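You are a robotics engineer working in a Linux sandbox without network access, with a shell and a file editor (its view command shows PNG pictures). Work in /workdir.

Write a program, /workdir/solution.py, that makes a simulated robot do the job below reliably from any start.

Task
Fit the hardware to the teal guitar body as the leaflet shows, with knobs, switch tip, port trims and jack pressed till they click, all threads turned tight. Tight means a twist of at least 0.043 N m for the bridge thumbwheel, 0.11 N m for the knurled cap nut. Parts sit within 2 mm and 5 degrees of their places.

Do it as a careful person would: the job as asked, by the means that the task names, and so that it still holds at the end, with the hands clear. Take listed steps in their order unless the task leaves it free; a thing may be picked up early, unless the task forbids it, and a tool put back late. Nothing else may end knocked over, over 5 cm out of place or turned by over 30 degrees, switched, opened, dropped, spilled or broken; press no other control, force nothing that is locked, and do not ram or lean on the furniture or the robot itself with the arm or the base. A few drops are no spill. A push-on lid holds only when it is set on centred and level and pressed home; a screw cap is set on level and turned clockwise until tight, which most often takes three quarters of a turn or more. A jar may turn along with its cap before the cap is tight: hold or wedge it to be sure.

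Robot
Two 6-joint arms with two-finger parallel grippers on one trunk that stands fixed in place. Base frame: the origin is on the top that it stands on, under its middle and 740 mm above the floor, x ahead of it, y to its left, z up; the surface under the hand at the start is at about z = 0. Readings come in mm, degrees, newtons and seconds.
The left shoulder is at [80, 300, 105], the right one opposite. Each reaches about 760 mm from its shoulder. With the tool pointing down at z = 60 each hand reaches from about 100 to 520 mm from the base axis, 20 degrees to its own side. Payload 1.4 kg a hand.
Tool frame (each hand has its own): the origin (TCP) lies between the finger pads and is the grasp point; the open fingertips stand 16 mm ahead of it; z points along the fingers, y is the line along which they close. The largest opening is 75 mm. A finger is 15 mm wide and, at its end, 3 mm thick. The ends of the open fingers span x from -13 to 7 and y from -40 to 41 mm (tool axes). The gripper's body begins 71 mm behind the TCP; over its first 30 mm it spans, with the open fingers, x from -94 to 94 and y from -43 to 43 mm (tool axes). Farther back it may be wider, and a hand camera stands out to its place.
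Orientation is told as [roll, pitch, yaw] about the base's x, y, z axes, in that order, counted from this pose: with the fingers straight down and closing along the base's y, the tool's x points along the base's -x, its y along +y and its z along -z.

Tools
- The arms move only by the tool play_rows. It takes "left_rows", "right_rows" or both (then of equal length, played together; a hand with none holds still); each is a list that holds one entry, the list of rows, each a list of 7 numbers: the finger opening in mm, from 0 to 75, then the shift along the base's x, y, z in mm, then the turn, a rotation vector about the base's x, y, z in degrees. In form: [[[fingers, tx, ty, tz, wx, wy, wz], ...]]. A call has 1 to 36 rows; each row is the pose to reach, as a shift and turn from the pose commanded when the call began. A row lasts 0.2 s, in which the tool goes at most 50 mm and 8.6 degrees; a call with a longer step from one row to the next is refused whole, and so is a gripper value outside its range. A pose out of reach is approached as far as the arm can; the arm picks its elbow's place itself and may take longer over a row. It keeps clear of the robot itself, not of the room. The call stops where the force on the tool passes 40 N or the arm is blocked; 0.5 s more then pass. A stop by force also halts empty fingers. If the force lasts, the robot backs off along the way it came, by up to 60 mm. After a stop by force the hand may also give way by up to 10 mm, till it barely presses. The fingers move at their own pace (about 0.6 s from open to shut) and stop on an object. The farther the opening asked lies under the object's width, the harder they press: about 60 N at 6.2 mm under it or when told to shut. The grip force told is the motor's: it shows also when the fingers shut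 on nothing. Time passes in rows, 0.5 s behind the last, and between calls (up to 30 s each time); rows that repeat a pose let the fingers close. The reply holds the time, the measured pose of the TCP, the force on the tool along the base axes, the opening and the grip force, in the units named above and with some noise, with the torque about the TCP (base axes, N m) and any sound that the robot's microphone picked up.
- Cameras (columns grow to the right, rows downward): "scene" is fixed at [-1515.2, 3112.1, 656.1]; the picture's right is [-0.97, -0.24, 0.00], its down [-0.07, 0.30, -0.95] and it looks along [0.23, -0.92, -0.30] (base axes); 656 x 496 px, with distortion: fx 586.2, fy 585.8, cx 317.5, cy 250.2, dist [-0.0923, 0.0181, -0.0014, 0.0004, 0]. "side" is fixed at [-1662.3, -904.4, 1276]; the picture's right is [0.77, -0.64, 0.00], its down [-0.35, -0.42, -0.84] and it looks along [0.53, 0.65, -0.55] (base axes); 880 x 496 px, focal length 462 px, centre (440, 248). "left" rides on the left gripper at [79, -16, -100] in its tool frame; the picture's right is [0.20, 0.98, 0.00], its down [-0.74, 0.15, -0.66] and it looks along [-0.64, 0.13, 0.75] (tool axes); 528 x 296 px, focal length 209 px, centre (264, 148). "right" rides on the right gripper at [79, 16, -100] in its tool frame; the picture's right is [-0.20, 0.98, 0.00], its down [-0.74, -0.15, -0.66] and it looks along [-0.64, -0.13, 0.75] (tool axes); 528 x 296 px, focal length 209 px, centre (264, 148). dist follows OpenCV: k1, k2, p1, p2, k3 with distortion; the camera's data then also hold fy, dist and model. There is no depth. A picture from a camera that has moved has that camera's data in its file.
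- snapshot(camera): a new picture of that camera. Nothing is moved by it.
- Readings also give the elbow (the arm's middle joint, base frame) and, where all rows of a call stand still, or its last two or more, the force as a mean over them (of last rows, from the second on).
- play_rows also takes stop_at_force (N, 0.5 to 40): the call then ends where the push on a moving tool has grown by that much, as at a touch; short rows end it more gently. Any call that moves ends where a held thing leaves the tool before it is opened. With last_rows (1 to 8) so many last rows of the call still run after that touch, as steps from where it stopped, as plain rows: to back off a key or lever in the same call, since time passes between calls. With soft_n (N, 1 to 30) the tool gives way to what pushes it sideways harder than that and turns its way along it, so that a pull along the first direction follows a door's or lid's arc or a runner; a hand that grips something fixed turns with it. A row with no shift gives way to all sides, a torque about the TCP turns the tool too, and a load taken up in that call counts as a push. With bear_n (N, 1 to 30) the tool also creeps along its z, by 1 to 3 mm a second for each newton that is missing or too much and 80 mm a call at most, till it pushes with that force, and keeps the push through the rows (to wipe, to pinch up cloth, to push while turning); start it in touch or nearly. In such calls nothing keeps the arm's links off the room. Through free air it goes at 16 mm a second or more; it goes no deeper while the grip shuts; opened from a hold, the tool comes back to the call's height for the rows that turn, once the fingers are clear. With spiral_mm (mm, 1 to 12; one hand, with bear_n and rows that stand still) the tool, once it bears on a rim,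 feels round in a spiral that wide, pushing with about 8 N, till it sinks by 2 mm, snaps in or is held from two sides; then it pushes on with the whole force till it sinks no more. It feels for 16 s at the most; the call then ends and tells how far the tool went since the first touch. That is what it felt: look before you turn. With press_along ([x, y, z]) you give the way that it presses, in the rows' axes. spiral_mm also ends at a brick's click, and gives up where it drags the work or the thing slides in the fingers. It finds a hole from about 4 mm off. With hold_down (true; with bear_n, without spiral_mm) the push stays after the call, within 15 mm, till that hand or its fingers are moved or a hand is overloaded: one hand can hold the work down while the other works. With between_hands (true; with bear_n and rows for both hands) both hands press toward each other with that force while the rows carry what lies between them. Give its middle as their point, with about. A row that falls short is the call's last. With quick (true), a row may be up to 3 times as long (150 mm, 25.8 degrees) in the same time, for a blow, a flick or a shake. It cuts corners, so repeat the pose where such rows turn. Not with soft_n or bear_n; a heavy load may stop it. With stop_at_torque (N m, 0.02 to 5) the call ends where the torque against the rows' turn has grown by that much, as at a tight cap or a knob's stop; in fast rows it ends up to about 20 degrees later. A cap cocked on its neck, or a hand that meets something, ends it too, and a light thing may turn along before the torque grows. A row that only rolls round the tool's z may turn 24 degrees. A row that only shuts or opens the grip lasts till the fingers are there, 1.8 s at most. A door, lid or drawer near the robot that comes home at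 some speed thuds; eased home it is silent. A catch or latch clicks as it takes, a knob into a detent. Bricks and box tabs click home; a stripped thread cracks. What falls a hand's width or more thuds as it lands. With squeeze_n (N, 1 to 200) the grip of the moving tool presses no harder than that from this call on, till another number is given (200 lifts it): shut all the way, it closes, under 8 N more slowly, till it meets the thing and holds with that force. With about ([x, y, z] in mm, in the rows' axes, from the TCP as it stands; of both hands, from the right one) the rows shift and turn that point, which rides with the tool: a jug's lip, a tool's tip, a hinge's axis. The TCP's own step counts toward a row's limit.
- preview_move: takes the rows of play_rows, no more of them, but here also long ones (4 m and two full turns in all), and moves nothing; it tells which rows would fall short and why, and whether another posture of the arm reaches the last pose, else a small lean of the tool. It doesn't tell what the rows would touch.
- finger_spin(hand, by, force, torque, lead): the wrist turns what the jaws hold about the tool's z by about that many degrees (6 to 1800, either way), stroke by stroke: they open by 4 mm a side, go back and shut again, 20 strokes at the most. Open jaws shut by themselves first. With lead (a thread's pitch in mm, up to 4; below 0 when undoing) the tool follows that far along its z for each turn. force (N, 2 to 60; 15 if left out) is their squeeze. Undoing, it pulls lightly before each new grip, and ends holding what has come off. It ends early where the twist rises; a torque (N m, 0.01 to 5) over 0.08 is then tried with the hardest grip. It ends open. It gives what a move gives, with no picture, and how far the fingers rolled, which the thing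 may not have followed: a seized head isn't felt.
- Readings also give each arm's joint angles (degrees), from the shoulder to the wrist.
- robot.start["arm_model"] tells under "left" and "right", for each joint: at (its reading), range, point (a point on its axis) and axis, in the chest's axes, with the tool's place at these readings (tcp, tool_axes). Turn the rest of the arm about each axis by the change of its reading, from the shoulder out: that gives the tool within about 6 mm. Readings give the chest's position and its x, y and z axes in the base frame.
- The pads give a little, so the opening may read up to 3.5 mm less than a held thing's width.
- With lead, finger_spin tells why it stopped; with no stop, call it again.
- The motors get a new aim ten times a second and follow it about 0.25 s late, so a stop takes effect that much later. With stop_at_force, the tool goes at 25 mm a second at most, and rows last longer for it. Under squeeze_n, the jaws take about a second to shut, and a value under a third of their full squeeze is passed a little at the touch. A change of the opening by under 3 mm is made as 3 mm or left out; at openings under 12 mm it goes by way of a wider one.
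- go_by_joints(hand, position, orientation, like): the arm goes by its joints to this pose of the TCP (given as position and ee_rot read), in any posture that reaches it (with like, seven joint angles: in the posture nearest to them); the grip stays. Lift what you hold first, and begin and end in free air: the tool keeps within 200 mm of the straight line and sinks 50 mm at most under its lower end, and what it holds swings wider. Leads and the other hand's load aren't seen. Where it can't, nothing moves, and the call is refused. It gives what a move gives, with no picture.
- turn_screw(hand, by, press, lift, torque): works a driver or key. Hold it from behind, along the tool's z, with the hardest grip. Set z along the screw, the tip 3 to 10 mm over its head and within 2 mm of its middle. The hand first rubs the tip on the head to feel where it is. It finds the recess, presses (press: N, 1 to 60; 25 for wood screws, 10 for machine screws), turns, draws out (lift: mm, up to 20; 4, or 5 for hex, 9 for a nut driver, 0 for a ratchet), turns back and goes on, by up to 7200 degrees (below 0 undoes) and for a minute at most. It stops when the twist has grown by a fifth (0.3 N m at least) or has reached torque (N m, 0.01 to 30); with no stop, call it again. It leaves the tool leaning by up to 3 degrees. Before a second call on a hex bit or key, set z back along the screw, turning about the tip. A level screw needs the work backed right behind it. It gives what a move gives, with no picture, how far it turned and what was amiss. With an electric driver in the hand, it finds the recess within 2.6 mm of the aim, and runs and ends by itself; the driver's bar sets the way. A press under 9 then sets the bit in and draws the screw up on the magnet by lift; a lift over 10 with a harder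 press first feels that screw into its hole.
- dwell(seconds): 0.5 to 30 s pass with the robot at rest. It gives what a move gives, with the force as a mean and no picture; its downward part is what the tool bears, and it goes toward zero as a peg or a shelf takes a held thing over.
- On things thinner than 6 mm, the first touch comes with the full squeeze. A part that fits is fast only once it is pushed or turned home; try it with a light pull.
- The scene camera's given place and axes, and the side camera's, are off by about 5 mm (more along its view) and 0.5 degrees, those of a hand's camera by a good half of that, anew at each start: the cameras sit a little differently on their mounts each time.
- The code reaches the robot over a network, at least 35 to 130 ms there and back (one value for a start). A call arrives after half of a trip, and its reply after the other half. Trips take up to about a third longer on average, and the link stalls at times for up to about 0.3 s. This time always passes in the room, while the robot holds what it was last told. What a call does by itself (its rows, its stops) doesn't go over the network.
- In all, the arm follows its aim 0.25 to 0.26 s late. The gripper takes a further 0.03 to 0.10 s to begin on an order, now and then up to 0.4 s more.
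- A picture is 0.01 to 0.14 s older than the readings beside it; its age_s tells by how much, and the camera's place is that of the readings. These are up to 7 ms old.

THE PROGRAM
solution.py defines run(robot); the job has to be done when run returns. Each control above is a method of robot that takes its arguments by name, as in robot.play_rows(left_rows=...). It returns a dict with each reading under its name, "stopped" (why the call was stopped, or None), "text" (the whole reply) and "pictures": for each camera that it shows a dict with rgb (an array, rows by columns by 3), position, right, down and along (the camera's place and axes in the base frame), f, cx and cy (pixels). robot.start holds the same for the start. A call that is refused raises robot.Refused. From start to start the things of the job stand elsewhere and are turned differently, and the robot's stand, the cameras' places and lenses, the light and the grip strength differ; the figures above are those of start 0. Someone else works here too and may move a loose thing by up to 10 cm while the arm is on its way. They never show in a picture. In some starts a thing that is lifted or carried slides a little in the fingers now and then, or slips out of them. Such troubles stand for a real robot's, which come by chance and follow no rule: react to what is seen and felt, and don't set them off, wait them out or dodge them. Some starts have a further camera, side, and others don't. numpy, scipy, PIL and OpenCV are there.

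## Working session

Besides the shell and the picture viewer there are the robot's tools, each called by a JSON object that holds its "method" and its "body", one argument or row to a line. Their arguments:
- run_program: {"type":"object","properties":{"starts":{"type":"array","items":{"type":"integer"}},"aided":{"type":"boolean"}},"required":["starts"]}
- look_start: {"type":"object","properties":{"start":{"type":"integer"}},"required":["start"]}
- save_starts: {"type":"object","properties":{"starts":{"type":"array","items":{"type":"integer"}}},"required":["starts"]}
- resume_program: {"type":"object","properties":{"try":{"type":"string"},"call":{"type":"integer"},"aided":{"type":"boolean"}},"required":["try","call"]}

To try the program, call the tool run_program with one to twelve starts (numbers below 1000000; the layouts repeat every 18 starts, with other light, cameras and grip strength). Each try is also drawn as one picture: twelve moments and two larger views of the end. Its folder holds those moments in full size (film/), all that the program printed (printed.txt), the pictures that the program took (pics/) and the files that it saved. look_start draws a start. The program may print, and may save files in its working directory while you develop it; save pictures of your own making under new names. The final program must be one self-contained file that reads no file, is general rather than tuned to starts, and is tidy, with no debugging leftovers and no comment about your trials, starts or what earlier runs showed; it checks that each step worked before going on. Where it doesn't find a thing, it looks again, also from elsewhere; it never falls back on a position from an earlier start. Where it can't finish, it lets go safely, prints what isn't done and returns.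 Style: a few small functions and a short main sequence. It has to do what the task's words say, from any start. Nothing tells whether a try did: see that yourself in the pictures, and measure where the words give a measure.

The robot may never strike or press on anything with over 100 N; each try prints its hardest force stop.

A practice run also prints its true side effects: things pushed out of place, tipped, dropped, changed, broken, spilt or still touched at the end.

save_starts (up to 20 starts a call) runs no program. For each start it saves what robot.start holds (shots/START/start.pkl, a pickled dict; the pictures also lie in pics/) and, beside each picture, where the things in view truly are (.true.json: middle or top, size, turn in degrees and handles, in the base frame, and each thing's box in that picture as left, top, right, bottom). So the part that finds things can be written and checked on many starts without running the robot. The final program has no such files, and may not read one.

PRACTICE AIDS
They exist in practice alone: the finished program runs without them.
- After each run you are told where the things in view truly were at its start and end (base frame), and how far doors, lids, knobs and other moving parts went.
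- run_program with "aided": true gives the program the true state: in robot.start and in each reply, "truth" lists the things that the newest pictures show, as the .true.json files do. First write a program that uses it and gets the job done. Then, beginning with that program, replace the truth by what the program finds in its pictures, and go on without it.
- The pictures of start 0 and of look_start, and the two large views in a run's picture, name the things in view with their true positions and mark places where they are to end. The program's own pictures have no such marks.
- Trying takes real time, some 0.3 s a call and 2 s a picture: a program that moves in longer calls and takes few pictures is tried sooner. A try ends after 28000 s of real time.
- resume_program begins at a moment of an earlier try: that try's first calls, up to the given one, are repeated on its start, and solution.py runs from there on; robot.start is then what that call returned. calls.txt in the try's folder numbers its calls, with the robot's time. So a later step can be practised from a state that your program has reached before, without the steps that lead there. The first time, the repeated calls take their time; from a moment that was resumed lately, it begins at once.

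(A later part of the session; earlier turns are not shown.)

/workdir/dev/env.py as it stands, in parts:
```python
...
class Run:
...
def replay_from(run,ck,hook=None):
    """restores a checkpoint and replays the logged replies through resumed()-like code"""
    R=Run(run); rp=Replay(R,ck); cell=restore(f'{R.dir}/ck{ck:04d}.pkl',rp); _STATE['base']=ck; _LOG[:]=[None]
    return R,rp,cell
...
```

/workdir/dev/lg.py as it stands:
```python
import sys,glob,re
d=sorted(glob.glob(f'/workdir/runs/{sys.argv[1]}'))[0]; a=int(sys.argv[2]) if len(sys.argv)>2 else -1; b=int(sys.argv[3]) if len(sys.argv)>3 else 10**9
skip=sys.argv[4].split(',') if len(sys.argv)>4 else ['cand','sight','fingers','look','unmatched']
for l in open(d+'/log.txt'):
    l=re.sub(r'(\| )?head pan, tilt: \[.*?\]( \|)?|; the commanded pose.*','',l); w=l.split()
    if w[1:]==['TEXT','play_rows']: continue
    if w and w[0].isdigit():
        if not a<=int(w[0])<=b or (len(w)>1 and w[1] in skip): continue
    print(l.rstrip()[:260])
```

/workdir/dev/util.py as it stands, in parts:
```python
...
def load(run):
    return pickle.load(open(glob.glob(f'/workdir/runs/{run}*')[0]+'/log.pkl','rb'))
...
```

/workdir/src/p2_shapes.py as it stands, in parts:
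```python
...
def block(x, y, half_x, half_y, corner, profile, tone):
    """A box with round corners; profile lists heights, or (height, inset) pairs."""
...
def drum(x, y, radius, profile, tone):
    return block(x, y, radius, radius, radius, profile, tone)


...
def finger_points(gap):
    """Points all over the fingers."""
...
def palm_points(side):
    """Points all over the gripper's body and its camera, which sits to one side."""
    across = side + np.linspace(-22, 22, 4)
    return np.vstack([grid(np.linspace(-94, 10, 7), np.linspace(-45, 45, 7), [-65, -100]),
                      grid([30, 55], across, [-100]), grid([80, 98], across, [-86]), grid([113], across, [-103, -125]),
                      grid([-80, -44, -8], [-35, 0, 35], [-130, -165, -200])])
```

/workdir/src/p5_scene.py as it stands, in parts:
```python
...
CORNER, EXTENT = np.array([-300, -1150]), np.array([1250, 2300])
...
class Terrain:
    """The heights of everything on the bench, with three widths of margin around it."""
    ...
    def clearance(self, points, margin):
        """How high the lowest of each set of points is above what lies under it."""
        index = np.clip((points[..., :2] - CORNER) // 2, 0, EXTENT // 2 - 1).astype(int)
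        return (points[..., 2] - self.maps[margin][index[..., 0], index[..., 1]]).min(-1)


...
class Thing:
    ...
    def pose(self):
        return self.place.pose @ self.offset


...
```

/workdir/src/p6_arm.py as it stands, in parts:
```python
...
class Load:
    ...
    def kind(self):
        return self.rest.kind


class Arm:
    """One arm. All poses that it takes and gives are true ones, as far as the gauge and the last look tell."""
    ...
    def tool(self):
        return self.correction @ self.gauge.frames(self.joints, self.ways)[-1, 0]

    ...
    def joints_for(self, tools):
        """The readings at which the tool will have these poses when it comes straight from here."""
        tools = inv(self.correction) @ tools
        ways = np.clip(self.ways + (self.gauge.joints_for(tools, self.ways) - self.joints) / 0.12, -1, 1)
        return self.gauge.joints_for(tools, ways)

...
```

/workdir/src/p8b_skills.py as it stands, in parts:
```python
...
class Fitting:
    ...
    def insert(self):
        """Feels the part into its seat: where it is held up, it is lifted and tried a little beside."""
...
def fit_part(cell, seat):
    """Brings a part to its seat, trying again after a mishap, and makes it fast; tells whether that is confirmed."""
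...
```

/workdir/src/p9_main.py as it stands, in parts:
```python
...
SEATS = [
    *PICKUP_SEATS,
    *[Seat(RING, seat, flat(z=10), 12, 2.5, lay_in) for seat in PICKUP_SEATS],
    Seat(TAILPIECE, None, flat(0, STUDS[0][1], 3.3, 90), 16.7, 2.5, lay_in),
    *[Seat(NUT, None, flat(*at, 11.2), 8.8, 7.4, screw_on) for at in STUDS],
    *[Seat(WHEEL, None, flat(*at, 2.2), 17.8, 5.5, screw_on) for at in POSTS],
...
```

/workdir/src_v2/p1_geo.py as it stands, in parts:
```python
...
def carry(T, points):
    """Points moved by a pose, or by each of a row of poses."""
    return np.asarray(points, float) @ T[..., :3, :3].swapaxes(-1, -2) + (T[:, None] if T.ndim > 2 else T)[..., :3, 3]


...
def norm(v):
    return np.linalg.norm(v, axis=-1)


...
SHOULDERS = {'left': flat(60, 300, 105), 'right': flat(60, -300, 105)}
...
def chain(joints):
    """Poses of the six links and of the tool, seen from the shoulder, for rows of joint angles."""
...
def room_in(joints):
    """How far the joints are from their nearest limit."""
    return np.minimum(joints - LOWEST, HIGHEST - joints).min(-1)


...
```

View /workdir/tmp/v.png

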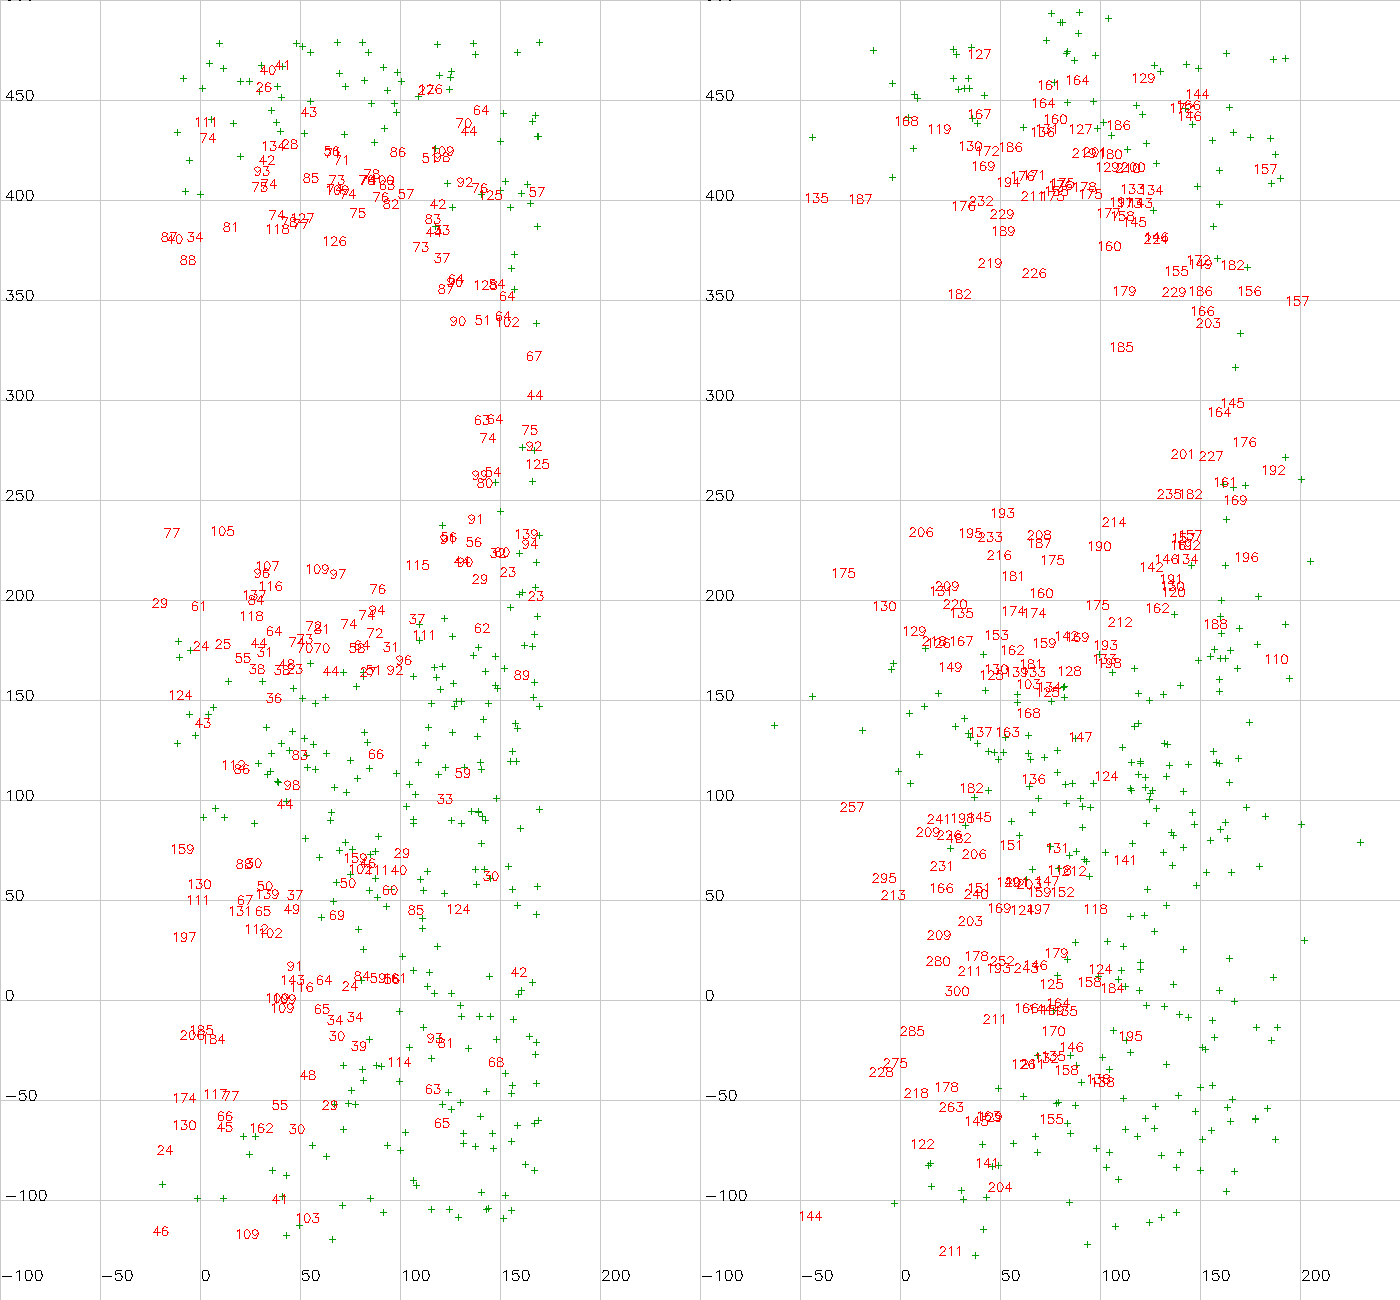

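```bash
cd /workdir; cat > dev/t28.py <<'E'
import sys; sys.path.insert(0,'/workdir/dev')
from env import *
from scipy.optimize import least_squares
B,OK=pickle.load(open('/workdir/tmp/prev.pkl','rb'))
JB=np.array([b[1] for b in B]); JO=np.array(OK)
TB=SHOULDERS['left']@chain(JB)[-1]; TO=SHOULDERS['left']@chain(JO)[-1]
pts=np.vstack([palm_points(-16),finger_points(20)[::5]])
def dist(T,c,h):
    P=carry(T,pts); d=np.hypot(norm(P[...,:2]-c),np.maximum(P[...,2]-h,0)); k=d.argmin(1); return d.min(1),pts[k],P[np.arange(len(P)),k]
for name,c,hs in (('mast',(0,0),(200,300,400,800)),('shoulder',(60,300),(60,80,105,130,165))):
    selB=(norm(TB[:,:2,3]-(0,0))<norm(TB[:,:2,3]-(60,300))-15)==(name=='mast'); selO=(norm(TO[:,:2,3]-(0,0))<norm(TO[:,:2,3]-(60,300))-15)==(name=='mast')
    for h in hs:
        b=dist(TB[selB],c,h)[0]; o=dist(TO[selO],c,h)[0]
        print(name,h,'boundary',np.percentile(b,[0,10,25,50,75,90,97,100]).round(),'ok',np.percentile(o,[0,3,10,25,50]).round())
    b,p,P=dist(TB[selB],c,hs[-2] if name=='mast' else 105)
    for k in np.argsort(-b)[:14]: print('   ',b[k].round(),p[k],P[k].round(),TB[selB][k][:3,3].round(),JB[selB][k].round())
E
python3 dev/t28.py
```

```text
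mast 200 boundary [ 2.  4.  8. 15. 20. 35. 64. 79.] ok [ 3. 16. 27. 42. 62.]
mast 300 boundary [ 1.  3.  6. 10. 20. 27. 64. 79.] ok [ 3. 16. 27. 42. 62.]
mast 400 boundary [ 1.  3.  6. 10. 20. 27. 64. 79.] ok [ 3. 16. 27. 42. 62.]
mast 800 boundary [ 1.  3.  6. 10. 20. 27. 64. 79.] ok [ 3. 16. 27. 42. 62.]
    79.0 [ 113.  -38. -103.] [-40.  68. 178.] [  2. 138.  43.] [-77. -37. 154.  57. -18. 109.]
    72.0 [ -42.   45. -100.] [-16. -70. 154.] [ -19. -116.   46.] [-106.   35.   76.   69.   27.   91.]
    65.0 [-94. -45. -65.] [ 57.  31. 136.] [102.  73.  30.] [-76. -27. 151.  24.  -8. -11.]
    63.0 [ -94.   45. -100.] [  3.  62. 100.] [132. 113.  59.] [-104.   -8.  138.   59.   28.  -71.]
    48.0 [ 10.  45. -65.] [ 47.  -5. 119.] [ 41. -53.  55.] [-75.  19. 106.  56. -24.  88.]
    46.0 [  -7.33   45.   -100.  ] [ 14.  44. 247.] [ 76.  71. 160.] [-115.  -12.  116.   79.   26.  -83.]
    28.0 [ -7.33 -45.   -65.  ] [  0. -28.  86.] [-17. -75.  24.] [-97.  24.  99.  51. -26. -75.]
    27.0 [-94.  15. -65.] [ 23.  13. 143.] [48. 52. 37.] [-82. -14. 139.  37. -28. -54.]
    26.0 [ -7.33 -45.   -65.  ] [18. 20. 93.] [28. 68. 31.] [-84.   9. 120.  59.  -9.  48.]
    25.0 [ -94.   45. -100.] [ 12.  22. 180.] [ 51. 122.  83.] [-102.  -11.  124.   68.    1.  -34.]
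    24.0 [ -42.  -45. -100.] [ 10. -22. 129.] [ 66. -53.  30.] [-96.  24.  97.  59.   2. -68.]
    23.0 [ -76.67   45.   -100.  ] [  6.  23. 176.] [128.  45. 125.] [-102.   -7.  120.   67.   29.  -89.]
    23.0 [  10.  -45. -100.] [ 21. -10. 130.] [ 69. -18.  31.] [-87.  18. 104.  52.   1.  10.]
    23.0 [  -7.33  -45.   -100.  ] [ 21.  -7. 120.] [ 49. -65.  30.] [-89.   8. 121.  22. -10. -17.]
shoulder 60 boundary [ 58.  70.  78.  88.  98. 106. 111. 117.] ok [ 60.  65.  73.  89. 105.]
shoulder 80 boundary [ 46.  60.  69.  78.  88.  94. 103. 108.] ok [ 51.  60.  66.  83. 100.]
shoulder 105 boundary [31. 48. 57. 65. 73. 84. 88. 93.] ok [44. 53. 63. 79. 98.]
shoulder 130 boundary [22. 35. 42. 51. 65. 78. 85. 90.] ok [41. 50. 62. 75. 95.]
shoulder 165 boundary [ 3. 14. 25. 42. 58. 77. 83. 90.] ok [40. 50. 61. 74. 94.]
    93.0 [ 10.  45. -65.] [ 43. 386. 138.] [ 67. 423.  72.] [107. -20. 135.  72.  -6.  39.]
    92.0 [ 5.9 10.  16. ] [ 65. 391.  62.] [ 75. 403.  75.] [ 87.  -6. 129.  78.  -2.   5.]
    91.0 [ 5.87 14.23  7.  ] [ 81. 388.  71.] [ 91. 401.  76.] [ 92. -11. 132.  77.  -7.  21.]
    90.0 [ 10.  45. -65.] [ 35. 213.  87.] [  1. 177.  25.] [-72.  -8. 147.  59. -22.  51.]
    88.0 [  5.89 -10.    12.  ] [ 60. 388. 115.] [ 50. 391. 128.] [ 96. -41. 129.  81.  -1.  -4.]
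    88.0 [ 10. -45. -65.] [ 70. 380. 140.] [ 31. 406.  76.] [ 72. -13. 135.  77.  13. -33.]
    87.0 [  10.   45. -100.] [ 66. 215. 123.] [ 85. 164.  27.] [-77. -30. 148.  56.  11.  62.]
    87.0 [ 98.   6. -86.] [ 62. 252. 177.] [ 53. 176.  71.] [-93.  -9. 129.  73.  -0.   1.]
    86.0 [ 10.  45. -65.] [ 59. 214. 110.] [ 30. 178.  45.] [-73. -15. 141.  66. -12.  44.]
    86.0 [  5.89 -10.    12.  ] [ 28. 380.  73.] [ 16. 386.  82.] [111.  -8. 129.  80.   2.  -5.]
    86.0 [ 80. -38. -86.] [116. 250. 146.] [109. 190.  38.] [-96. -10. 141.  65.  12. -38.]
    85.0 [ 98.   6. -86.] [ 40. 259. 177.] [ 53. 180.  74.] [-87. -13. 131.  73.  -2.  10.]
    85.0 [ 10. -45. -65.] [ 54. 221. 134.] [ 88. 183.  73.] [-121.  -11.  138.   75.   20.  -40.]
    85.0 [ 98. -38. -86.] [ 80. 336. 179.] [ 72. 420.  72.] [ 78. -10. 130.  74.   2.  -9.]
```

```bash
cd /workdir; cat > dev/t29.py <<'E'
import sys; sys.path.insert(0,'/workdir/dev')
from env import *
B,OK=pickle.load(open('/workdir/tmp/prev.pkl','rb'))
JB=np.array([b[1] for b in B]); JO=np.array(OK)
def clear(J,terr):
    F=SHOULDERS['left']@np.array(chain(J)); P=carry(F[-1],palm_points(-16))
    loc=carry(inv(F[1]),P[0]) if 0 else carry(inv(F[1])@F[-1],palm_points(-16))
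    up=np.hypot(norm(loc[...,:2]),np.maximum(-loc[...,2],0)).min(1)
    return terr.clearance(carry(F[-1],finger_points(20)),0),terr.clearance(P,1),up
for hx,hy,cr,h,r,h2 in [(40,105,5,25,55,165),(60,95,50,130,55,165),(65,95,60,145,60,180),(62,92,40,140,60,180),(70,95,60,150,60,180)]:
    fx=[drum(0,0,55,[0,60],None),drum(0,0,32,[0,800],None),block(60,300,40,105,5,[0,25],None),block(60,300,hx,hy,cr,[0,h],None),drum(60,300,r,[0,h2],None)]
    terr=Terrain(np.zeros(EXTENT//10,np.float32),[p.points for p in fx])
    fb,pb,ub=clear(JB,terr); fo,po,uo=clear(JO,terr)
    free=(fb>0)&(pb>3); ok=(fo>0)&(po>3)
    print(hx,hy,cr,h,r,h2,'missed',free.sum(),'ok kept',ok.sum(),'of',len(ok),'upper-arm dist of missed',np.sort(ub[free]).round()[-22:],'of ok',np.percentile(uo[ok],[0,2,5,10]).round())
TB=SHOULDERS['left']@chain(JB)[-1]
for k in np.nonzero(free)[0]: print(JB[k].round(),TB[k][:3,3].round(),ub[k].round())
E
python3 dev/t29.py
```

```text
40 105 5 25 55 165 missed 57 ok kept 249 of 324 upper-arm dist of missed [ 57.  59.  59.  61.  62.  63.  63.  63.  63.  64.  64.  65.  65.  66.  67.  67.  68.  75.  75. 126. 160. 210.] of ok [43. 53. 57. 65.]
60 95 50 130 55 165 missed 14 ok kept 184 of 324 upper-arm dist of missed [ 16.  16.  22.  23.  23.  23.  24.  24.  27.  32.  37. 126. 160. 210.] of ok [61. 70. 85. 91.]
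65 95 60 145 60 180 missed 4 ok kept 182 of 324 upper-arm dist of missed [ 24. 126. 160. 210.] of ok [63. 75. 87. 91.]
62 92 40 140 60 180 missed 4 ok kept 181 of 324 upper-arm dist of missed [ 24. 126. 160. 210.] of ok [70. 81. 87. 91.]
70 95 60 150 60 180 missed 3 ok kept 176 of 324 upper-arm dist of missed [126. 160. 210.] of ok [70. 86. 90. 95.]
[-104.   -8.  138.   59.   28.  -71.] [132. 113.  59.] 126.0
[-106.   35.   76.   69.   27.   91.] [ -19. -116.   46.] 210.0
[-115.  -12.  116.   79.   26.  -83.] [ 76.  71. 160.] 160.0
```

```bash
cd /workdir; cat > dev/t30.py <<'E'
import sys; sys.path.insert(0,'/workdir/dev')
from env import *
import traceback
R,rp,cell=replay_from(sys.argv[1],int(sys.argv[2]))
old=Arm.reach
def reach(self,tool,*a,**k):
    j=self.joints_for(tool)
    if room_in(j)[0]<-1.5:
        print(rp.i,self.name,'now',self.joints,'want',j[0],self.tool[:3,3],tool[:3,3],[f.name for f in traceback.extract_stack()[-5:-1]], 'plan',PL[-1]); raise SystemExit
    return old(self,tool,*a,**k)
Arm.reach=reach
import env
PL=[]; of=env.fetch
def fetch(*a):
    p=of(*a); PL.append((p.arm.gauge.joints_for(p.thing.pose@p.source@inv(p.load.hold))[0].round(),p.arm.gauge.joints_for(p.target@inv(p.load.hold))[0].round())); return p
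env.fetch=fetch
for seat in SEATS:
    if seat in cell.fitted or seat.host and seat.host not in cell.fitted: continue
    if len(sys.argv)>3 and sys.argv[3] not in seat.kind.name: continue
    fit_part(cell,seat)
E
python3 dev/t30.py 016_start2 661; python3 dev/t30.py 016_start4 243;  python3 dev/t30.py 016_start4 904; python3 dev/t30.py 016_start5 177 tail; python3 dev/t30.py 016_start5 876 tip
cat > dev/wh.py <<'E'
"""wh.py RUN name from to: true places of a kind over time"""
import sys; sys.path.insert(0,'/workdir/dev')
from env import *
R=Run(sys.argv[1]); last=[]
for i,(n,k,r) in enumerate(R.log):
    if not int(sys.argv[3])<=i+R.base<=int(sys.argv[4]): continue
    for t in r.get('truth') or []:
        if sys.argv[2] in t['name'] and 'centre' in t:
            key=(*t['centre'],t['tilt'])
            if not any(norm(np.subtract(key,l))<(float(sys.argv[5]) if len(sys.argv)>5 else 3) for l in last[-6:]): last.append(key); print(i+R.base,t['name'],t['centre'],t['yaw'],t['tilt'])
E
python3 dev/wh.py 016_start2 thumbwheel 660 850; python3 dev/wh.py 016_start3 silver\ pickup 0 200;  python3 dev/wh.py 016_start13 jack 0 1370
```

```text
678 right now [46.08 59.81 23.31 86.49 -0.42 -3.92] want [46.23 64.5  14.38 92.09 -0.3  -3.9 ] [390.94  62.56  83.53] [388.68  61.73  81.54] ['insert', 'feel_rim', 'lower', 'settle'] plan (array([-13.,  13., 109.,  55.,  12.,  58.]), array([46., 54., 41., 76., -0., -4.]))
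260 right now [ 59.06  61.28  21.57  83.73 -19.73 -56.55] want [ 58.83  62.06  19.36  84.71 -19.25 -56.15] [346.78 120.35  69.88] [347.35 121.4   72.87] ['insert', 'feel_rim', 'lower', 'settle'] plan (array([23., 57., 43., 57.,  5., 18.]), array([ 59.,  57.,  33.,  75., -19., -56.]))
915 right now [  59.74   55.24   32.01   81.12   18.34 -104.34] want [  59.13   65.29   17.6    89.17   18.54 -103.71] [252.4  194.55 107.97] [256.72 195.92  83.53] ['insert', 'feel_rim', 'lower', 'settle'] plan (array([  5.,  20., 106.,  52.,  18., -87.]), array([  59.,   58.,   36.,   78.,   18., -104.]))
181 left now [ 40.85  65.33  27.36  59.84 -28.31 -44.5 ] want [ 40.86  70.39  17.48  64.77 -28.74 -44.7 ] [528.77 639.59  33.93] [532.   641.04  33.18] ['fit_part', 'pick', 'approach', 'settle'] plan (array([ 41.,  62.,  38.,  51., -27., -41.]), array([109., -28., 152.,  33., -32., -55.]))
888 right now [  59.8    55.72   30.83   80.68   18.53 -101.78] want [  59.41   64.05   19.59   86.71   18.51 -101.68] [245.2  196.56 106.32] [249.78 198.57  83.24] ['insert', 'feel_rim', 'lower', 'settle'] plan (array([ -0.,  28.,  95.,  68.,  13., -40.]), array([  60.,   58.,   36.,   77.,   18., -102.]))
666 bridge thumbwheel [359.0, -374.0, 23.0] -86.0 0
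666 bridge thumbwheel [399.0, -371.0, 23.0] -86.0 0
672 bridge thumbwheel [358.0, -373.0, 67.0] -87.0 0
673 bridge thumbwheel [388.0, 56.0, 92.0] -91.0 3
676 bridge thumbwheel [390.0, 64.0, 81.0] -92.0 2
677 bridge thumbwheel [387.0, 61.0, 69.0] -91.0 1
680 bridge thumbwheel [389.0, 62.0, 104.0] -91.0 5
681 bridge thumbwheel [152.0, -31.0, 20.0] -92.0 6
682 bridge thumbwheel [153.0, -28.0, 22.0] -92.0 5
683 bridge thumbwheel [162.0, 1.0, 9.0] -92.0 1
684 bridge thumbwheel [162.0, 1.0, 6.0] -92.0 1
685 bridge thumbwheel [162.0, 1.0, 3.0] -92.0 1
694 bridge thumbwheel [123.0, -40.0, 3.0] -96.0 0
701 bridge thumbwheel [399.0, -371.0, 23.0] -86.0 0
707 bridge thumbwheel [399.0, -369.0, 68.0] -87.0 0
708 bridge thumbwheel [389.0, 58.0, 91.0] -91.0 3
711 bridge thumbwheel [386.0, 56.0, 68.0] -92.0 1
715 bridge thumbwheel [386.0, 59.0, 100.0] -92.0 4
716 bridge thumbwheel [203.0, 173.0, 37.0] -77.0 3
717 bridge thumbwheel [123.0, -40.0, 3.0] -96.0 0
717 bridge thumbwheel [203.0, 175.0, 39.0] -77.0 2
718 bridge thumbwheel [198.0, 181.0, 7.0] -77.0 0
719 bridge thumbwheel [198.0, 181.0, 4.0] -77.0 0
732 bridge thumbwheel [198.0, 180.0, 49.0] -78.0 0
733 bridge thumbwheel [392.0, 58.0, 94.0] -92.0 0
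736 bridge thumbwheel [384.0, 60.0, 68.0] -93.0 0
743 bridge thumbwheel [383.0, 60.0, 65.0] -93.0 0
744 bridge thumbwheel [383.0, 60.0, 62.0] -93.0 0
749 bridge thumbwheel [389.0, 58.0, 62.0] -93.0 1
760 bridge thumbwheel [387.0, 57.0, 65.0] -93.0 1
765 bridge thumbwheel [390.0, 56.0, 65.0] -93.0 0
767 bridge thumbwheel [390.0, 57.0, 58.0] -93.0 0
768 bridge thumbwheel [389.0, 57.0, 53.0] -93.0 0
769 bridge thumbwheel [389.0, 57.0, 48.0] -93.0 0
775 bridge thumbwheel [389.0, 57.0, 45.0] 144.0 0
831 bridge thumbwheel [123.0, -40.0, 3.0] -96.0 0
0 covered silver pickup [392.0, -541.0, 12.0] -177.0 0
167 covered silver pickup [350.0, -533.0, 12.0] -177.0 0
168 covered silver pickup [333.0, -530.0, 12.0] -177.0 0
169 covered silver pickup [293.0, -523.0, 12.0] -177.0 0
180 covered silver pickup [293.0, -524.0, 54.0] -177.0 0
181 covered silver pickup [351.0, -373.0, 80.0] -90.0 0
184 covered silver pickup [352.0, -375.0, 56.0] -90.0 0
191 covered silver pickup [350.0, -377.0, 55.0] -90.0 1
192 covered silver pickup [350.0, -377.0, 52.0] -90.0 1
197 covered silver pickup [351.0, -373.0, 52.0] -90.0 1
0 jack socket [381.0, -542.0, 10.0] -51.0 80
1259 jack socket [380.0, -544.0, 53.0] -52.0 80
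1260 jack socket [302.0, -261.0, 124.0] 35.0 50
1261 jack socket [215.0, -227.0, 81.0] 87.0 2
1363 jack socket [215.0, -225.0, 38.0] 87.0 2
1365 jack socket [215.0, -225.0, 32.0] 87.0 0
```

```bash
cd /workdir; S=cand,sight,fingers,look,unmatched,load,focus,line,locate; python3 dev/lg.py 016_start0 1525 1556 $S | grep -v "at grasp"; python3 dev/wh.py 016_start0 jack 1500 1777 0.5| tail -5;  python3 dev/lg.py 016_start2 1176 1274 $S,push | grep -v "at grasp"; python3 dev/wh.py 016_start2 jack 1176 1777 0.5| tail -22
```

```text
1525 push 1.78 left 4.69 lag 1.41 [0.20 -0.70 0.20]
1526 push 1.89 left 2.79 lag 1.40 [1.20 0.90 2.50]
1527 push 1.90 left 2.53 lag 3.04 [-0.10 0.10 4.00]
1528 TRY jack 1 [0.00 0.00] [0.79 -0.02 6.24 -0.24 -0.40 0.66] 21.0 [-0.10 0.10 4.00]
1531 TAP jack left 0.00
1542 push 3.30 left 13.9 lag 1.21 [0.70 -1.60 0.60]
1543 push 2.09 left 11.4 lag 0.80 [0.60 -0.70 0.60]
1544 push 2.50 left 9.42 lag 1.30 [0.30 0.10 0.40]
1545 push 2.00 left 7.22 lag 1.10 [0.30 0.10 0.60]
1546 push 2.20 left 5.81 lag 1.89 [1.00 -2.80 4.20]
1547 push 1.50 left 5.50 lag 3.09 [0.50 -3.90 6.80]
1549 press 7 -0.54 [-0.23 0.00] [0.70 -0.80 9.10] 0
1550 press 12 -1.34 [-0.37 0.27] [0.30 -2.10 14.5] 0
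1551 press 17 -1.71 [-0.35 0.61] [-0.20 -2.30 17.7] 0
1552 press 22 -2.21 [-1.03 0.10] [-0.30 1.70 19.6] 0
1553 TEXT play_rows heard: snap
1553 press 27 -3.96 [-2.01 0.10] [0.10 0.60 23.0] 1
1556 INSPECT jack 0.90 92 0.78 [-0.06 -0.03 0.72 0.26 -0.18 -0.01]
1556 CHECKPOINT jack real 2220 cpu 99
1556 PLAN large port trim left 69.9 True 28.0 28.0 [440.1 369.5]
1524 jack socket [214.0, -25.0, 42.0] 161.0 2
1525 jack socket [214.0, -25.0, 40.0] 161.0 2
1526 jack socket [214.0, -25.0, 38.0] 161.0 2
1530 jack socket [214.0, -25.0, 32.0] 161.0 0
1553 jack socket [214.0, -25.0, 31.0] 161.0 0
1181 gripped 20.3 22 [0.30 -0.50 0.60]
1183 TEXT play_rows stopped in row 16 (right hand): the held thing left the tool
1183 PRINT jack: the right arm was stopped: stopped in row 16 (right hand): the held thing left the tool
1189 new jack [241.3 -242.4] 23.3 0.37
1189 PLAN jack right 172.5 False 0.00 0.00 [227.9 -248.4]
1198 gripped 20.3 22 [-0.70 0.30 -0.50]
1205 put down [93.4 -1.07 0.26] 0.07 [-0.70 -2.70 2.00]
1207 PLAN jack left 112.5 True 39.0 41.5 [86.0 -13.9]
1218 gripped 20.3 22 [-0.20 1.20 -1.10]
1234 PROBE jack 1.33 [0.14 -0.11 -0.98] [1.70 -4.05 22.3 -0.21 -1.62 -0.00] [0.20 -0.40 3.70]
1251 TRY jack 0 [0.00 0.00] [0.73 -0.31 5.58 0.40 -0.87 -0.34] 21.0 [-3.00 1.30 4.50]
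1254 TAP jack left 0.00
1257 new large port trim [430.4 440.8] 0.23 0.46
1268 press 7 -0.89 [0.09 0.07] [-0.10 2.10 7.90] 0
1269 press 12 -1.27 [-0.06 0.49] [0.30 1.00 14.6] 0
1270 press 17 -1.38 [-0.17 0.52] [1.10 -0.70 16.6] 0
1271 TEXT play_rows heard: snap
1271 press 22 -2.86 [0.15 0.41] [-0.60 2.00 16.7] 1
1274 INSPECT jack 0.81 93 1.46 [0.02 -0.02 1.14 0.29 1.68 -0.01]
1274 CHECKPOINT jack real 1866 cpu 87
1274 PLAN large port trim left 12.8 True 0.00 0.00 [430.3 440.7]
1227 jack socket [217.0, 72.0, 58.0] -156.0 1
1228 jack socket [217.0, 72.0, 59.0] -155.0 1
1230 jack socket [215.0, 72.0, 58.0] -155.0 1
1231 jack socket [214.0, 72.0, 55.0] -155.0 1
1232 jack socket [215.0, 72.0, 53.0] -155.0 1
1233 jack socket [216.0, 72.0, 53.0] -156.0 1
1235 jack socket [215.0, 73.0, 56.0] -156.0 1
1236 jack socket [214.0, 74.0, 55.0] -156.0 2
1237 jack socket [214.0, 76.0, 54.0] -155.0 2
1239 jack socket [214.0, 77.0, 55.0] -155.0 2
1240 jack socket [214.0, 77.0, 56.0] -155.0 2
1242 jack socket [215.0, 76.0, 57.0] -155.0 2
1243 jack socket [215.0, 77.0, 53.0] -155.0 1
1244 jack socket [215.0, 76.0, 50.0] -156.0 2
1245 jack socket [215.0, 76.0, 47.0] -155.0 1
1246 jack socket [215.0, 75.0, 45.0] -155.0 1
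1247 jack socket [215.0, 75.0, 42.0] -155.0 1
1248 jack socket [215.0, 75.0, 40.0] -155.0 1
1249 jack socket [215.0, 76.0, 38.0] -155.0 1
1253 jack socket [215.0, 76.0, 32.0] -156.0 0
1269 jack socket [215.0, 75.0, 32.0] -156.0 1
1271 jack socket [215.0, 75.0, 31.0] -156.0 0
```

```bash
cd /workdir; for s in 3 8 1; do grep -E "PROBE tail|TRY tail|PLAN tail|SLIP" runs/016_start$s/log.txt | awk '$1>200 && $1<620' | cut -c1-140; done; grep -E "PROBE tail|TRY tail|PLAN tail|SLIP" runs/016_start0/log.txt | awk '$1>200 && $1<620' | cut -c1-140 | head -24
```

```text
264 SLIP
313 PLAN tailpiece right 0.00 True 0.00 0.00 [143.1 71.4]
336 PROBE tailpiece 0.12 [0.55 -0.12 -0.82] [-0.33 -4.93 16.8 -0.09 -0.25 -0.16] [4.60 1.60 8.60]
351 SLIP
351 TRY tailpiece 0 [0.00 0.00] [-1.17 0.86 6.39 -0.28 -4.11 -0.38] 16.7 [3.10 1.10 10.5]
364 PROBE tailpiece 1.39 [0.49 -0.11 -0.86] [-1.12 -4.14 18.1 0.04 0.26 0.45] [5.80 0.90 9.90]
380 TRY tailpiece 1 [0.00 0.00] [-0.06 0.52 8.28 0.26 -0.27 -0.05] 16.8 [-0.90 0.50 3.50]
399 TRY tailpiece 2 [-0.49 0.11] [-0.75 0.92 0.69 -0.06 0.03 -0.11] 16.8 [3.80 0.80 5.70]
441 SLIP
471 SLIP
519 SLIP
270 SLIP
274 PLAN tailpiece left 76.2 False 14.0 14.0 [532.7 113.6]
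293 PLAN tailpiece right 0.00 True 0.00 0.00 [168.4 143.2]
318 PROBE tailpiece -0.02 [0.57 -0.13 -0.81] [-0.78 -4.33 16.7 0.26 -0.38 0.11] [2.70 0.80 11.5]
335 TRY tailpiece 0 [0.00 0.00] [0.03 -0.25 8.61 0.03 -0.17 -0.04] 16.7 [0.60 -0.50 6.50]
351 TRY tailpiece 1 [0.00 0.00] [-0.88 0.26 0.61 -0.21 0.19 0.11] 16.7 [-2.80 -2.00 5.70]
247 PLAN tailpiece left 6.53 True 0.00 0.00 [422.3 124.5]
270 PROBE tailpiece -2.44 [0.54 0.11 -0.84] [-0.60 -4.01 14.3 -0.30 -0.42 0.01] [4.20 -3.20 7.40]
273 SLIP
284 TRY tailpiece 0 [0.00 0.00] [-1.10 0.46 4.33 -0.61 0.05 0.56] 16.6 [0.50 -0.20 4.20]
296 PROBE tailpiece -1.40 [0.54 0.11 -0.84] [-0.80 -3.48 15.3 0.21 -0.05 -0.55] [4.10 -3.70 6.90]
309 TRY tailpiece 1 [0.00 0.00] [0.08 -0.13 8.52 -0.46 -0.01 -0.25] 16.6 [4.20 -3.00 6.20]
316 SLIP
323 TRY tailpiece 2 [-0.49 -0.10] [-0.56 0.55 7.41 -0.35 0.05 -0.12] 16.6 [3.80 -2.70 5.30]
336 PROBE tailpiece -1.38 [0.54 0.11 -0.83] [-1.04 -4.52 15.3 0.07 0.19 0.15] [3.80 -3.30 5.70]
350 TRY tailpiece 3 [0.44 0.43] [-0.26 0.46 8.62 -0.21 0.36 -0.04] 16.6 [4.10 -3.30 6.30]
364 SLIP
364 TRY tailpiece 4 [0.04 -0.61] [-0.50 0.25 7.33 -0.35 0.18 -0.17] 16.6 [5.20 -4.00 5.50]
376 PROBE tailpiece -1.21 [0.55 0.12 -0.83] [-1.35 -3.72 15.5 0.22 0.21 0.05] [3.80 -3.40 3.80]
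390 SLIP
390 TRY tailpiece 5 [-0.71 0.42] [-0.06 0.52 3.62 -0.34 5.12 -0.30] 16.6 [-1.20 1.20 3.30]
403 PROBE tailpiece -1.61 [0.62 0.12 -0.77] [-0.25 -3.75 15.1 0.03 -0.02 0.09] [3.60 -3.70 6.20]
407 SLIP
416 TRY tailpiece 6 [1.11 0.09] [2.24 0.19 15.2 -0.37 0.01 0.18] 16.6 [2.90 -2.90 8.40]
423 PROBE tailpiece -1.42 [0.63 0.11 -0.77] [-0.93 -3.24 15.3 0.14 0.13 -0.19] [3.40 -2.60 6.10]
438 SLIP
438 TRY tailpiece 7 [-0.92 -0.65] [-0.04 0.18 4.31 -0.33 3.99 -0.27] 16.6 [3.10 -2.60 3.00]
449 PROBE tailpiece -1.52 [0.68 0.12 -0.72] [-0.47 -4.42 15.2 -0.04 -0.07 0.32] [1.30 -1.50 9.80]
453 SLIP
464 TRY tailpiece 8 [0.16 0.94] [0.32 0.16 6.93 -0.60 -0.31 0.15] 16.6 [-0.50 0.10 4.90]
477 PROBE tailpiece -1.41 [0.69 0.12 -0.72] [-0.68 -3.88 15.3 -0.17 -0.06 0.01] [1.10 -2.30 6.40]
480 SLIP
493 TRY tailpiece 9 [0.81 -0.73] [0.39 0.07 7.22 -0.05 0.05 0.18] 16.6 [1.20 -1.80 2.70]
506 PROBE tailpiece -1.43 [0.69 0.11 -0.71] [0.32 -5.02 15.3 -0.18 -0.05 -0.18] [3.00 -3.00 6.90]
510 SLIP
518 TRY tailpiece 10 [-1.45 0.08] [-2.05 0.68 15.3 -0.25 0.12 0.21] 16.6 [2.90 -3.60 5.70]
528 PROBE tailpiece -1.37 [0.70 0.12 -0.71] [-0.32 -4.61 15.3 0.20 -0.01 -0.03] [3.00 -2.70 7.50]
539 SLIP
539 TRY tailpiece 11 [1.35 0.70] [2.09 1.06 15.6 -0.25 0.36 0.07] 16.6 [-1.40 -0.70 4.90]
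551 PROBE tailpiece -1.24 [0.70 0.12 -0.70] [-0.89 -5.30 15.5 0.19 0.08 -0.04] [2.70 -3.30 6.70]
567 SLIP
567 TRY tailpiece 12 [-0.49 -1.17] [0.58 -0.45 -0.74 -0.27 -0.10 -0.20] 16.6 [1.60 -1.40 5.60]
273 PLAN tailpiece left 7.70 True 7.00 7.00 [414.6 129.0]
297 PROBE tailpiece -0.92 [0.63 0.12 -0.77] [-0.95 -4.51 15.8 0.18 -0.00 -0.00] [0.90 -1.00 2.10]
312 TRY tailpiece 0 [0.00 0.00] [0.21 -0.36 8.52 -0.17 -0.14 0.13] 16.6 [2.70 -2.90 3.50]
324 TRY tailpiece 1 [0.00 0.00] [0.15 -0.33 8.38 -0.52 -0.24 0.14] 16.6 [2.30 -2.40 6.50]
338 TRY tailpiece 2 [-0.49 -0.10] [-0.34 -0.27 8.28 -0.16 -0.35 -0.04] 16.6 [3.90 -1.80 7.70]
349 TRY tailpiece 3 [0.44 0.43] [0.78 1.87 16.5 0.12 -0.10 0.18] 16.6 [0.50 -0.10 7.10]
364 TRY tailpiece 4 [0.05 -0.61] [0.06 -0.25 8.59 -0.19 -0.05 -0.01] 16.6 [1.70 -1.80 5.50]
376 PROBE tailpiece -0.17 [0.63 0.11 -0.77] [-0.25 -4.61 16.5 -0.09 -0.01 -0.10] [2.10 -2.60 5.70]
388 TRY tailpiece 5 [-0.71 0.42] [-0.17 0.81 16.4 -0.31 -0.40 0.07] 16.7 [2.30 -1.60 5.60]
402 TRY tailpiece 6 [1.11 0.09] [-0.15 -0.25 8.73 -0.12 0.19 -0.04] 16.7 [2.60 -1.60 7.10]
416 TRY tailpiece 7 [-0.92 -0.66] [-0.80 -1.48 8.42 0.04 -0.01 0.11] 16.7 [1.40 -2.20 3.00]
427 TRY tailpiece 8 [0.16 0.94] [-0.68 1.70 16.7 0.04 -0.04 0.08] 16.7 [1.90 -2.50 4.10]
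441 TRY tailpiece 9 [0.81 -0.73] [-0.06 -0.48 8.78 -0.16 0.15 0.19] 16.7 [0.50 -1.00 5.50]
454 PROBE tailpiece -0.27 [0.64 0.11 -0.76] [-0.44 -4.46 16.4 -0.27 -0.30 -0.05] [1.60 -0.90 6.00]
466 TRY tailpiece 10 [-1.45 0.08] [-1.58 0.83 16.9 -0.47 -0.24 0.01] 16.7 [1.60 -0.10 7.50]
470 SLIP
478 TRY tailpiece 11 [1.35 0.71] [1.81 0.55 16.8 -0.12 0.01 -0.03] 16.7 [4.00 -2.20 6.40]
488 PROBE tailpiece -0.02 [0.65 0.11 -0.75] [0.63 -4.58 16.7 -0.09 -0.21 -0.09] [2.80 -0.70 8.70]
505 SLIP
505 TRY tailpiece 12 [-0.48 -1.17] [-0.48 -0.64 5.66 -0.14 3.78 -0.19] 16.7 [-0.20 0.00 4.60]
516 PROBE tailpiece 1.00 [0.70 0.12 -0.70] [-0.29 -4.22 17.7 -0.05 -0.53 0.05] [2.00 -3.80 6.30]
520 SLIP
528 TRY tailpiece 13 [-0.74 1.03] [1.39 1.96 16.7 -0.00 -0.32 -0.43] 16.8 [3.10 -1.30 4.90]
540 PLAN tailpiece left 7.70 True 7.00 7.00 [456.4 180.5]
```

```bash
cd /workdir; for s in 2 3 9 13 17; do echo s$s; grep -E "PROBE black|TRY black|PLAN black" runs/016_start$s/log.txt | cut -c1-120; done; for s in 0 1 4 7 8; do grep -E "PROBE black|TRY black|PLAN black" runs/016_start$s/log.txt | cut -c1-120; done
```

```text
s2
82 PLAN black pickup right 16.6 True 7.00 7.00 [290.8 -317.2]
105 PROBE black pickup 0.25 [0.56 -0.08 -0.83] [-0.40 -5.48 10.2 0.04 -0.17 0.19] [2.90 3.00 4.40]
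117 TRY black pickup 0 [0.00 0.00] [-1.03 1.75 8.62 0.25 -0.53 0.46] 10.0 [-3.10 -2.90 0.10]
124 TRY black pickup 1 [0.00 0.00] [-0.54 -0.91 7.27 -0.19 1.66 0.05] 10.0 [3.60 2.40 5.10]
136 PROBE black pickup 0.54 [0.58 -0.07 -0.81] [-0.65 -3.06 10.5 0.63 0.16 0.15] [2.20 2.20 4.40]
144 TRY black pickup 2 [-0.49 0.09] [-1.82 -0.09 9.04 -0.07 1.32 0.10] 10.0 [2.80 2.00 5.50]
156 PROBE black pickup 0.42 [0.60 -0.08 -0.80] [0.56 -4.36 10.4 0.02 0.05 -0.12] [1.20 2.10 4.30]
167 TRY black pickup 3 [0.58 0.23] [-0.24 0.13 9.11 -0.12 0.08 0.00] 10.0 [1.90 3.20 4.50]
175 TRY black pickup 4 [-0.19 -0.58] [-0.72 -0.90 8.61 0.19 2.28 0.10] 10.0 [3.70 3.90 5.00]
188 PROBE black pickup 0.24 [0.63 -0.08 -0.77] [-0.46 -4.74 10.2 0.20 -0.14 0.01] [4.20 2.90 4.50]
204 TRY black pickup 5 [-0.49 0.66] [0.73 0.11 -0.02 0.21 -0.23 -0.06] 10.0 [0.00 0.60 -1.40]
s3
82 PLAN black pickup right 7.70 True 7.00 7.00 [165.4 -724.8]
105 PROBE black pickup 0.71 [0.60 -0.11 -0.79] [-0.71 -4.29 10.7 0.14 0.46 -0.09] [0.30 0.60 7.10]
116 TRY black pickup 0 [0.00 0.00] [-0.18 0.27 8.82 -0.14 -0.41 0.05] 10.0 [4.20 -0.20 7.20]
126 TRY black pickup 1 [0.00 0.00] [-1.80 -0.44 8.00 0.05 3.70 -0.21] 10.0 [2.90 0.50 8.00]
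139 PROBE black pickup 0.39 [0.65 -0.12 -0.75] [-0.10 -3.78 10.4 0.19 -0.14 -0.15] [1.40 0.00 9.40]
149 TRY black pickup 2 [-0.49 0.11] [-1.16 0.11 10.1 -0.01 -0.26 0.04] 10.0 [1.30 -0.60 6.00]
162 TRY black pickup 3 [0.58 0.22] [0.73 0.42 0.02 0.10 -0.09 0.06] 10.0 [1.00 0.30 11.9]
s9
77 PLAN black pickup left 11.0 True 7.00 7.00 [180.7 -162.1]
98 PROBE black pickup 0.01 [0.59 0.11 -0.80] [0.28 -4.42 10.0 -0.04 -0.20 0.34] [2.00 -0.20 9.80]
111 TRY black pickup 0 [0.00 0.00] [-0.96 -0.48 8.46 -0.16 3.15 0.05] 10.0 [1.60 -1.20 6.50]
122 PROBE black pickup 0.48 [0.64 0.10 -0.77] [-0.68 -4.08 10.5 -0.11 -0.09 -0.27] [2.40 -1.00 5.20]
133 TRY black pickup 1 [0.00 0.00] [-0.59 0.55 9.90 -0.03 0.07 0.15] 10.0 [1.90 -1.20 5.00]
146 TRY black pickup 2 [-0.49 -0.10] [-2.01 -0.57 8.79 -0.13 3.16 -0.02] 10.0 [1.30 -0.90 6.90]
158 PROBE black pickup 0.58 [0.68 0.10 -0.72] [0.56 -4.77 10.6 -0.23 -0.16 -0.22] [0.80 -0.50 5.50]
169 TRY black pickup 3 [0.45 0.43] [0.64 0.65 0.07 0.11 -0.13 -0.13] 10.0 [-1.00 0.80 3.30]
s13
85 PLAN black pickup right 21.3 True 7.00 7.00 [474.6 -543.8]
110 PROBE black pickup 0.27 [0.60 -0.10 -0.80] [0.70 -4.21 10.3 0.21 -0.31 -0.22] [3.20 0.50 9.00]
123 TRY black pickup 0 [0.00 0.00] [-1.17 0.42 8.84 -0.11 2.64 -0.27] 10.0 [1.90 -1.00 7.10]
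132 PROBE black pickup 0.31 [0.64 -0.10 -0.76] [1.07 -4.07 10.3 0.11 -0.53 0.45] [-1.20 0.60 11.9]
146 TRY black pickup 1 [0.00 0.00] [0.75 0.41 4.79 -0.19 -0.13 0.03] 10.0 [-1.00 0.30 -0.50]
154 TRY black pickup 2 [-0.49 0.09] [-0.34 0.32 9.28 0.08 -0.25 -0.20] 10.0 [2.30 -0.10 7.50]
162 TRY black pickup 3 [0.58 0.23] [-0.60 0.38 8.99 0.17 0.01 0.31] 10.0 [2.00 -0.10 5.90]
169 TRY black pickup 4 [-0.19 -0.58] [-1.11 -0.47 9.17 -0.14 2.08 -0.03] 10.0 [3.10 -0.40 6.00]
177 PROBE black pickup 0.38 [0.66 -0.11 -0.75] [0.10 -4.59 10.4 0.09 -0.22 -0.13] [1.90 2.00 9.80]
185 TRY black pickup 5 [-0.49 0.66] [-0.16 0.53 9.15 -0.07 0.18 -0.08] 10.0 [1.80 0.50 6.90]
197 TRY black pickup 6 [1.05 -0.35] [1.22 -0.29 0.39 0.04 -0.44 -0.13] 10.0 [1.30 0.20 6.50]
s17
77 PLAN black pickup right 50.9 True 21.0 21.0 [323.4 -436.1]
83 PLAN black pickup right 50.9 True 21.0 21.0 [323.4 -436.3]
88 PLAN black pickup right 50.9 True 21.0 21.0 [359.6 -513.4]
110 PROBE black pickup 0.56 [0.75 -0.11 -0.65] [-0.56 -4.70 10.6 -0.21 0.16 -0.26] [1.80 5.20 1.70]
120 TRY black pickup 0 [0.00 0.00] [-0.33 0.04 10.2 0.12 -0.21 -0.24] 10.0 [3.00 4.20 3.20]
130 TRY black pickup 1 [0.00 0.00] [-0.42 0.12 10.1 0.07 -0.12 0.32] 10.0 [1.00 1.60 2.50]
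141 TRY black pickup 2 [-0.49 0.10] [-0.48 -0.55 10.2 0.36 -0.19 -0.03] 10.0 [-1.00 -2.30 0.60]
151 TRY black pickup 3 [0.58 0.23] [1.05 0.20 0.05 0.01 -0.19 -0.07] 10.0 [-2.60 -4.30 1.70]
88 PLAN black pickup right 0.00 True 0.00 0.00 [155.2 -444.7]
110 PROBE black pickup 0.49 [0.50 -0.10 -0.86] [-0.54 -5.03 10.5 -0.26 -0.11 0.01] [2.30 2.70 8.20]
122 TRY black pickup 0 [0.00 0.00] [0.30 0.27 0.06 0.14 -0.18 0.06] 10.0 [1.90 1.60 8.00]
84 PLAN black pickup right 0.00 True 0.00 0.00 [239.6 -358.0]
103 PROBE black pickup -0.96 [0.53 -0.13 -0.84] [0.40 -5.24 9.04 -0.58 -0.42 0.05] [-2.90 -1.40 6.10]
119 TRY black pickup 0 [0.00 0.00] [-0.36 0.21 0.33 0.00 -0.15 0.29] 9.95 [3.20 2.00 5.30]
76 PLAN black pickup left 0.00 True 0.00 0.00 [122.0 11.2]
100 PROBE black pickup 0.58 [0.50 0.11 -0.86] [-0.20 -5.16 10.6 -0.03 -0.36 0.04] [3.30 -0.70 7.10]
117 TRY black pickup 0 [0.00 0.00] [0.20 0.42 0.27 0.06 -0.01 0.10] 10.0 [2.80 -0.40 5.40]
71 PLAN black pickup left 7.70 True 7.00 7.00 [439.9 14.1]
92 PROBE black pickup 0.69 [0.61 0.10 -0.79] [0.16 -3.99 10.7 0.23 -0.44 0.03] [3.00 0.50 6.10]
103 TRY black pickup 0 [0.00 0.00] [0.69 0.22 0.04 -0.07 -0.10 -0.22] 10.0 [1.80 -0.30 9.90]
84 PLAN black pickup right 88.0 False 20.0 20.0 [84.8 -453.3]
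102 PLAN black pickup right 0.00 True 0.00 0.00 [164.0 74.5]
128 PROBE black pickup 0.60 [0.52 -0.13 -0.84] [-1.84 -4.59 10.6 0.08 -0.01 -0.20] [1.80 -0.60 7.30]
139 TRY black pickup 0 [0.00 0.00] [0.34 0.26 0.10 -0.08 -0.02 -0.00] 10.0 [3.00 0.40 6.50]
```

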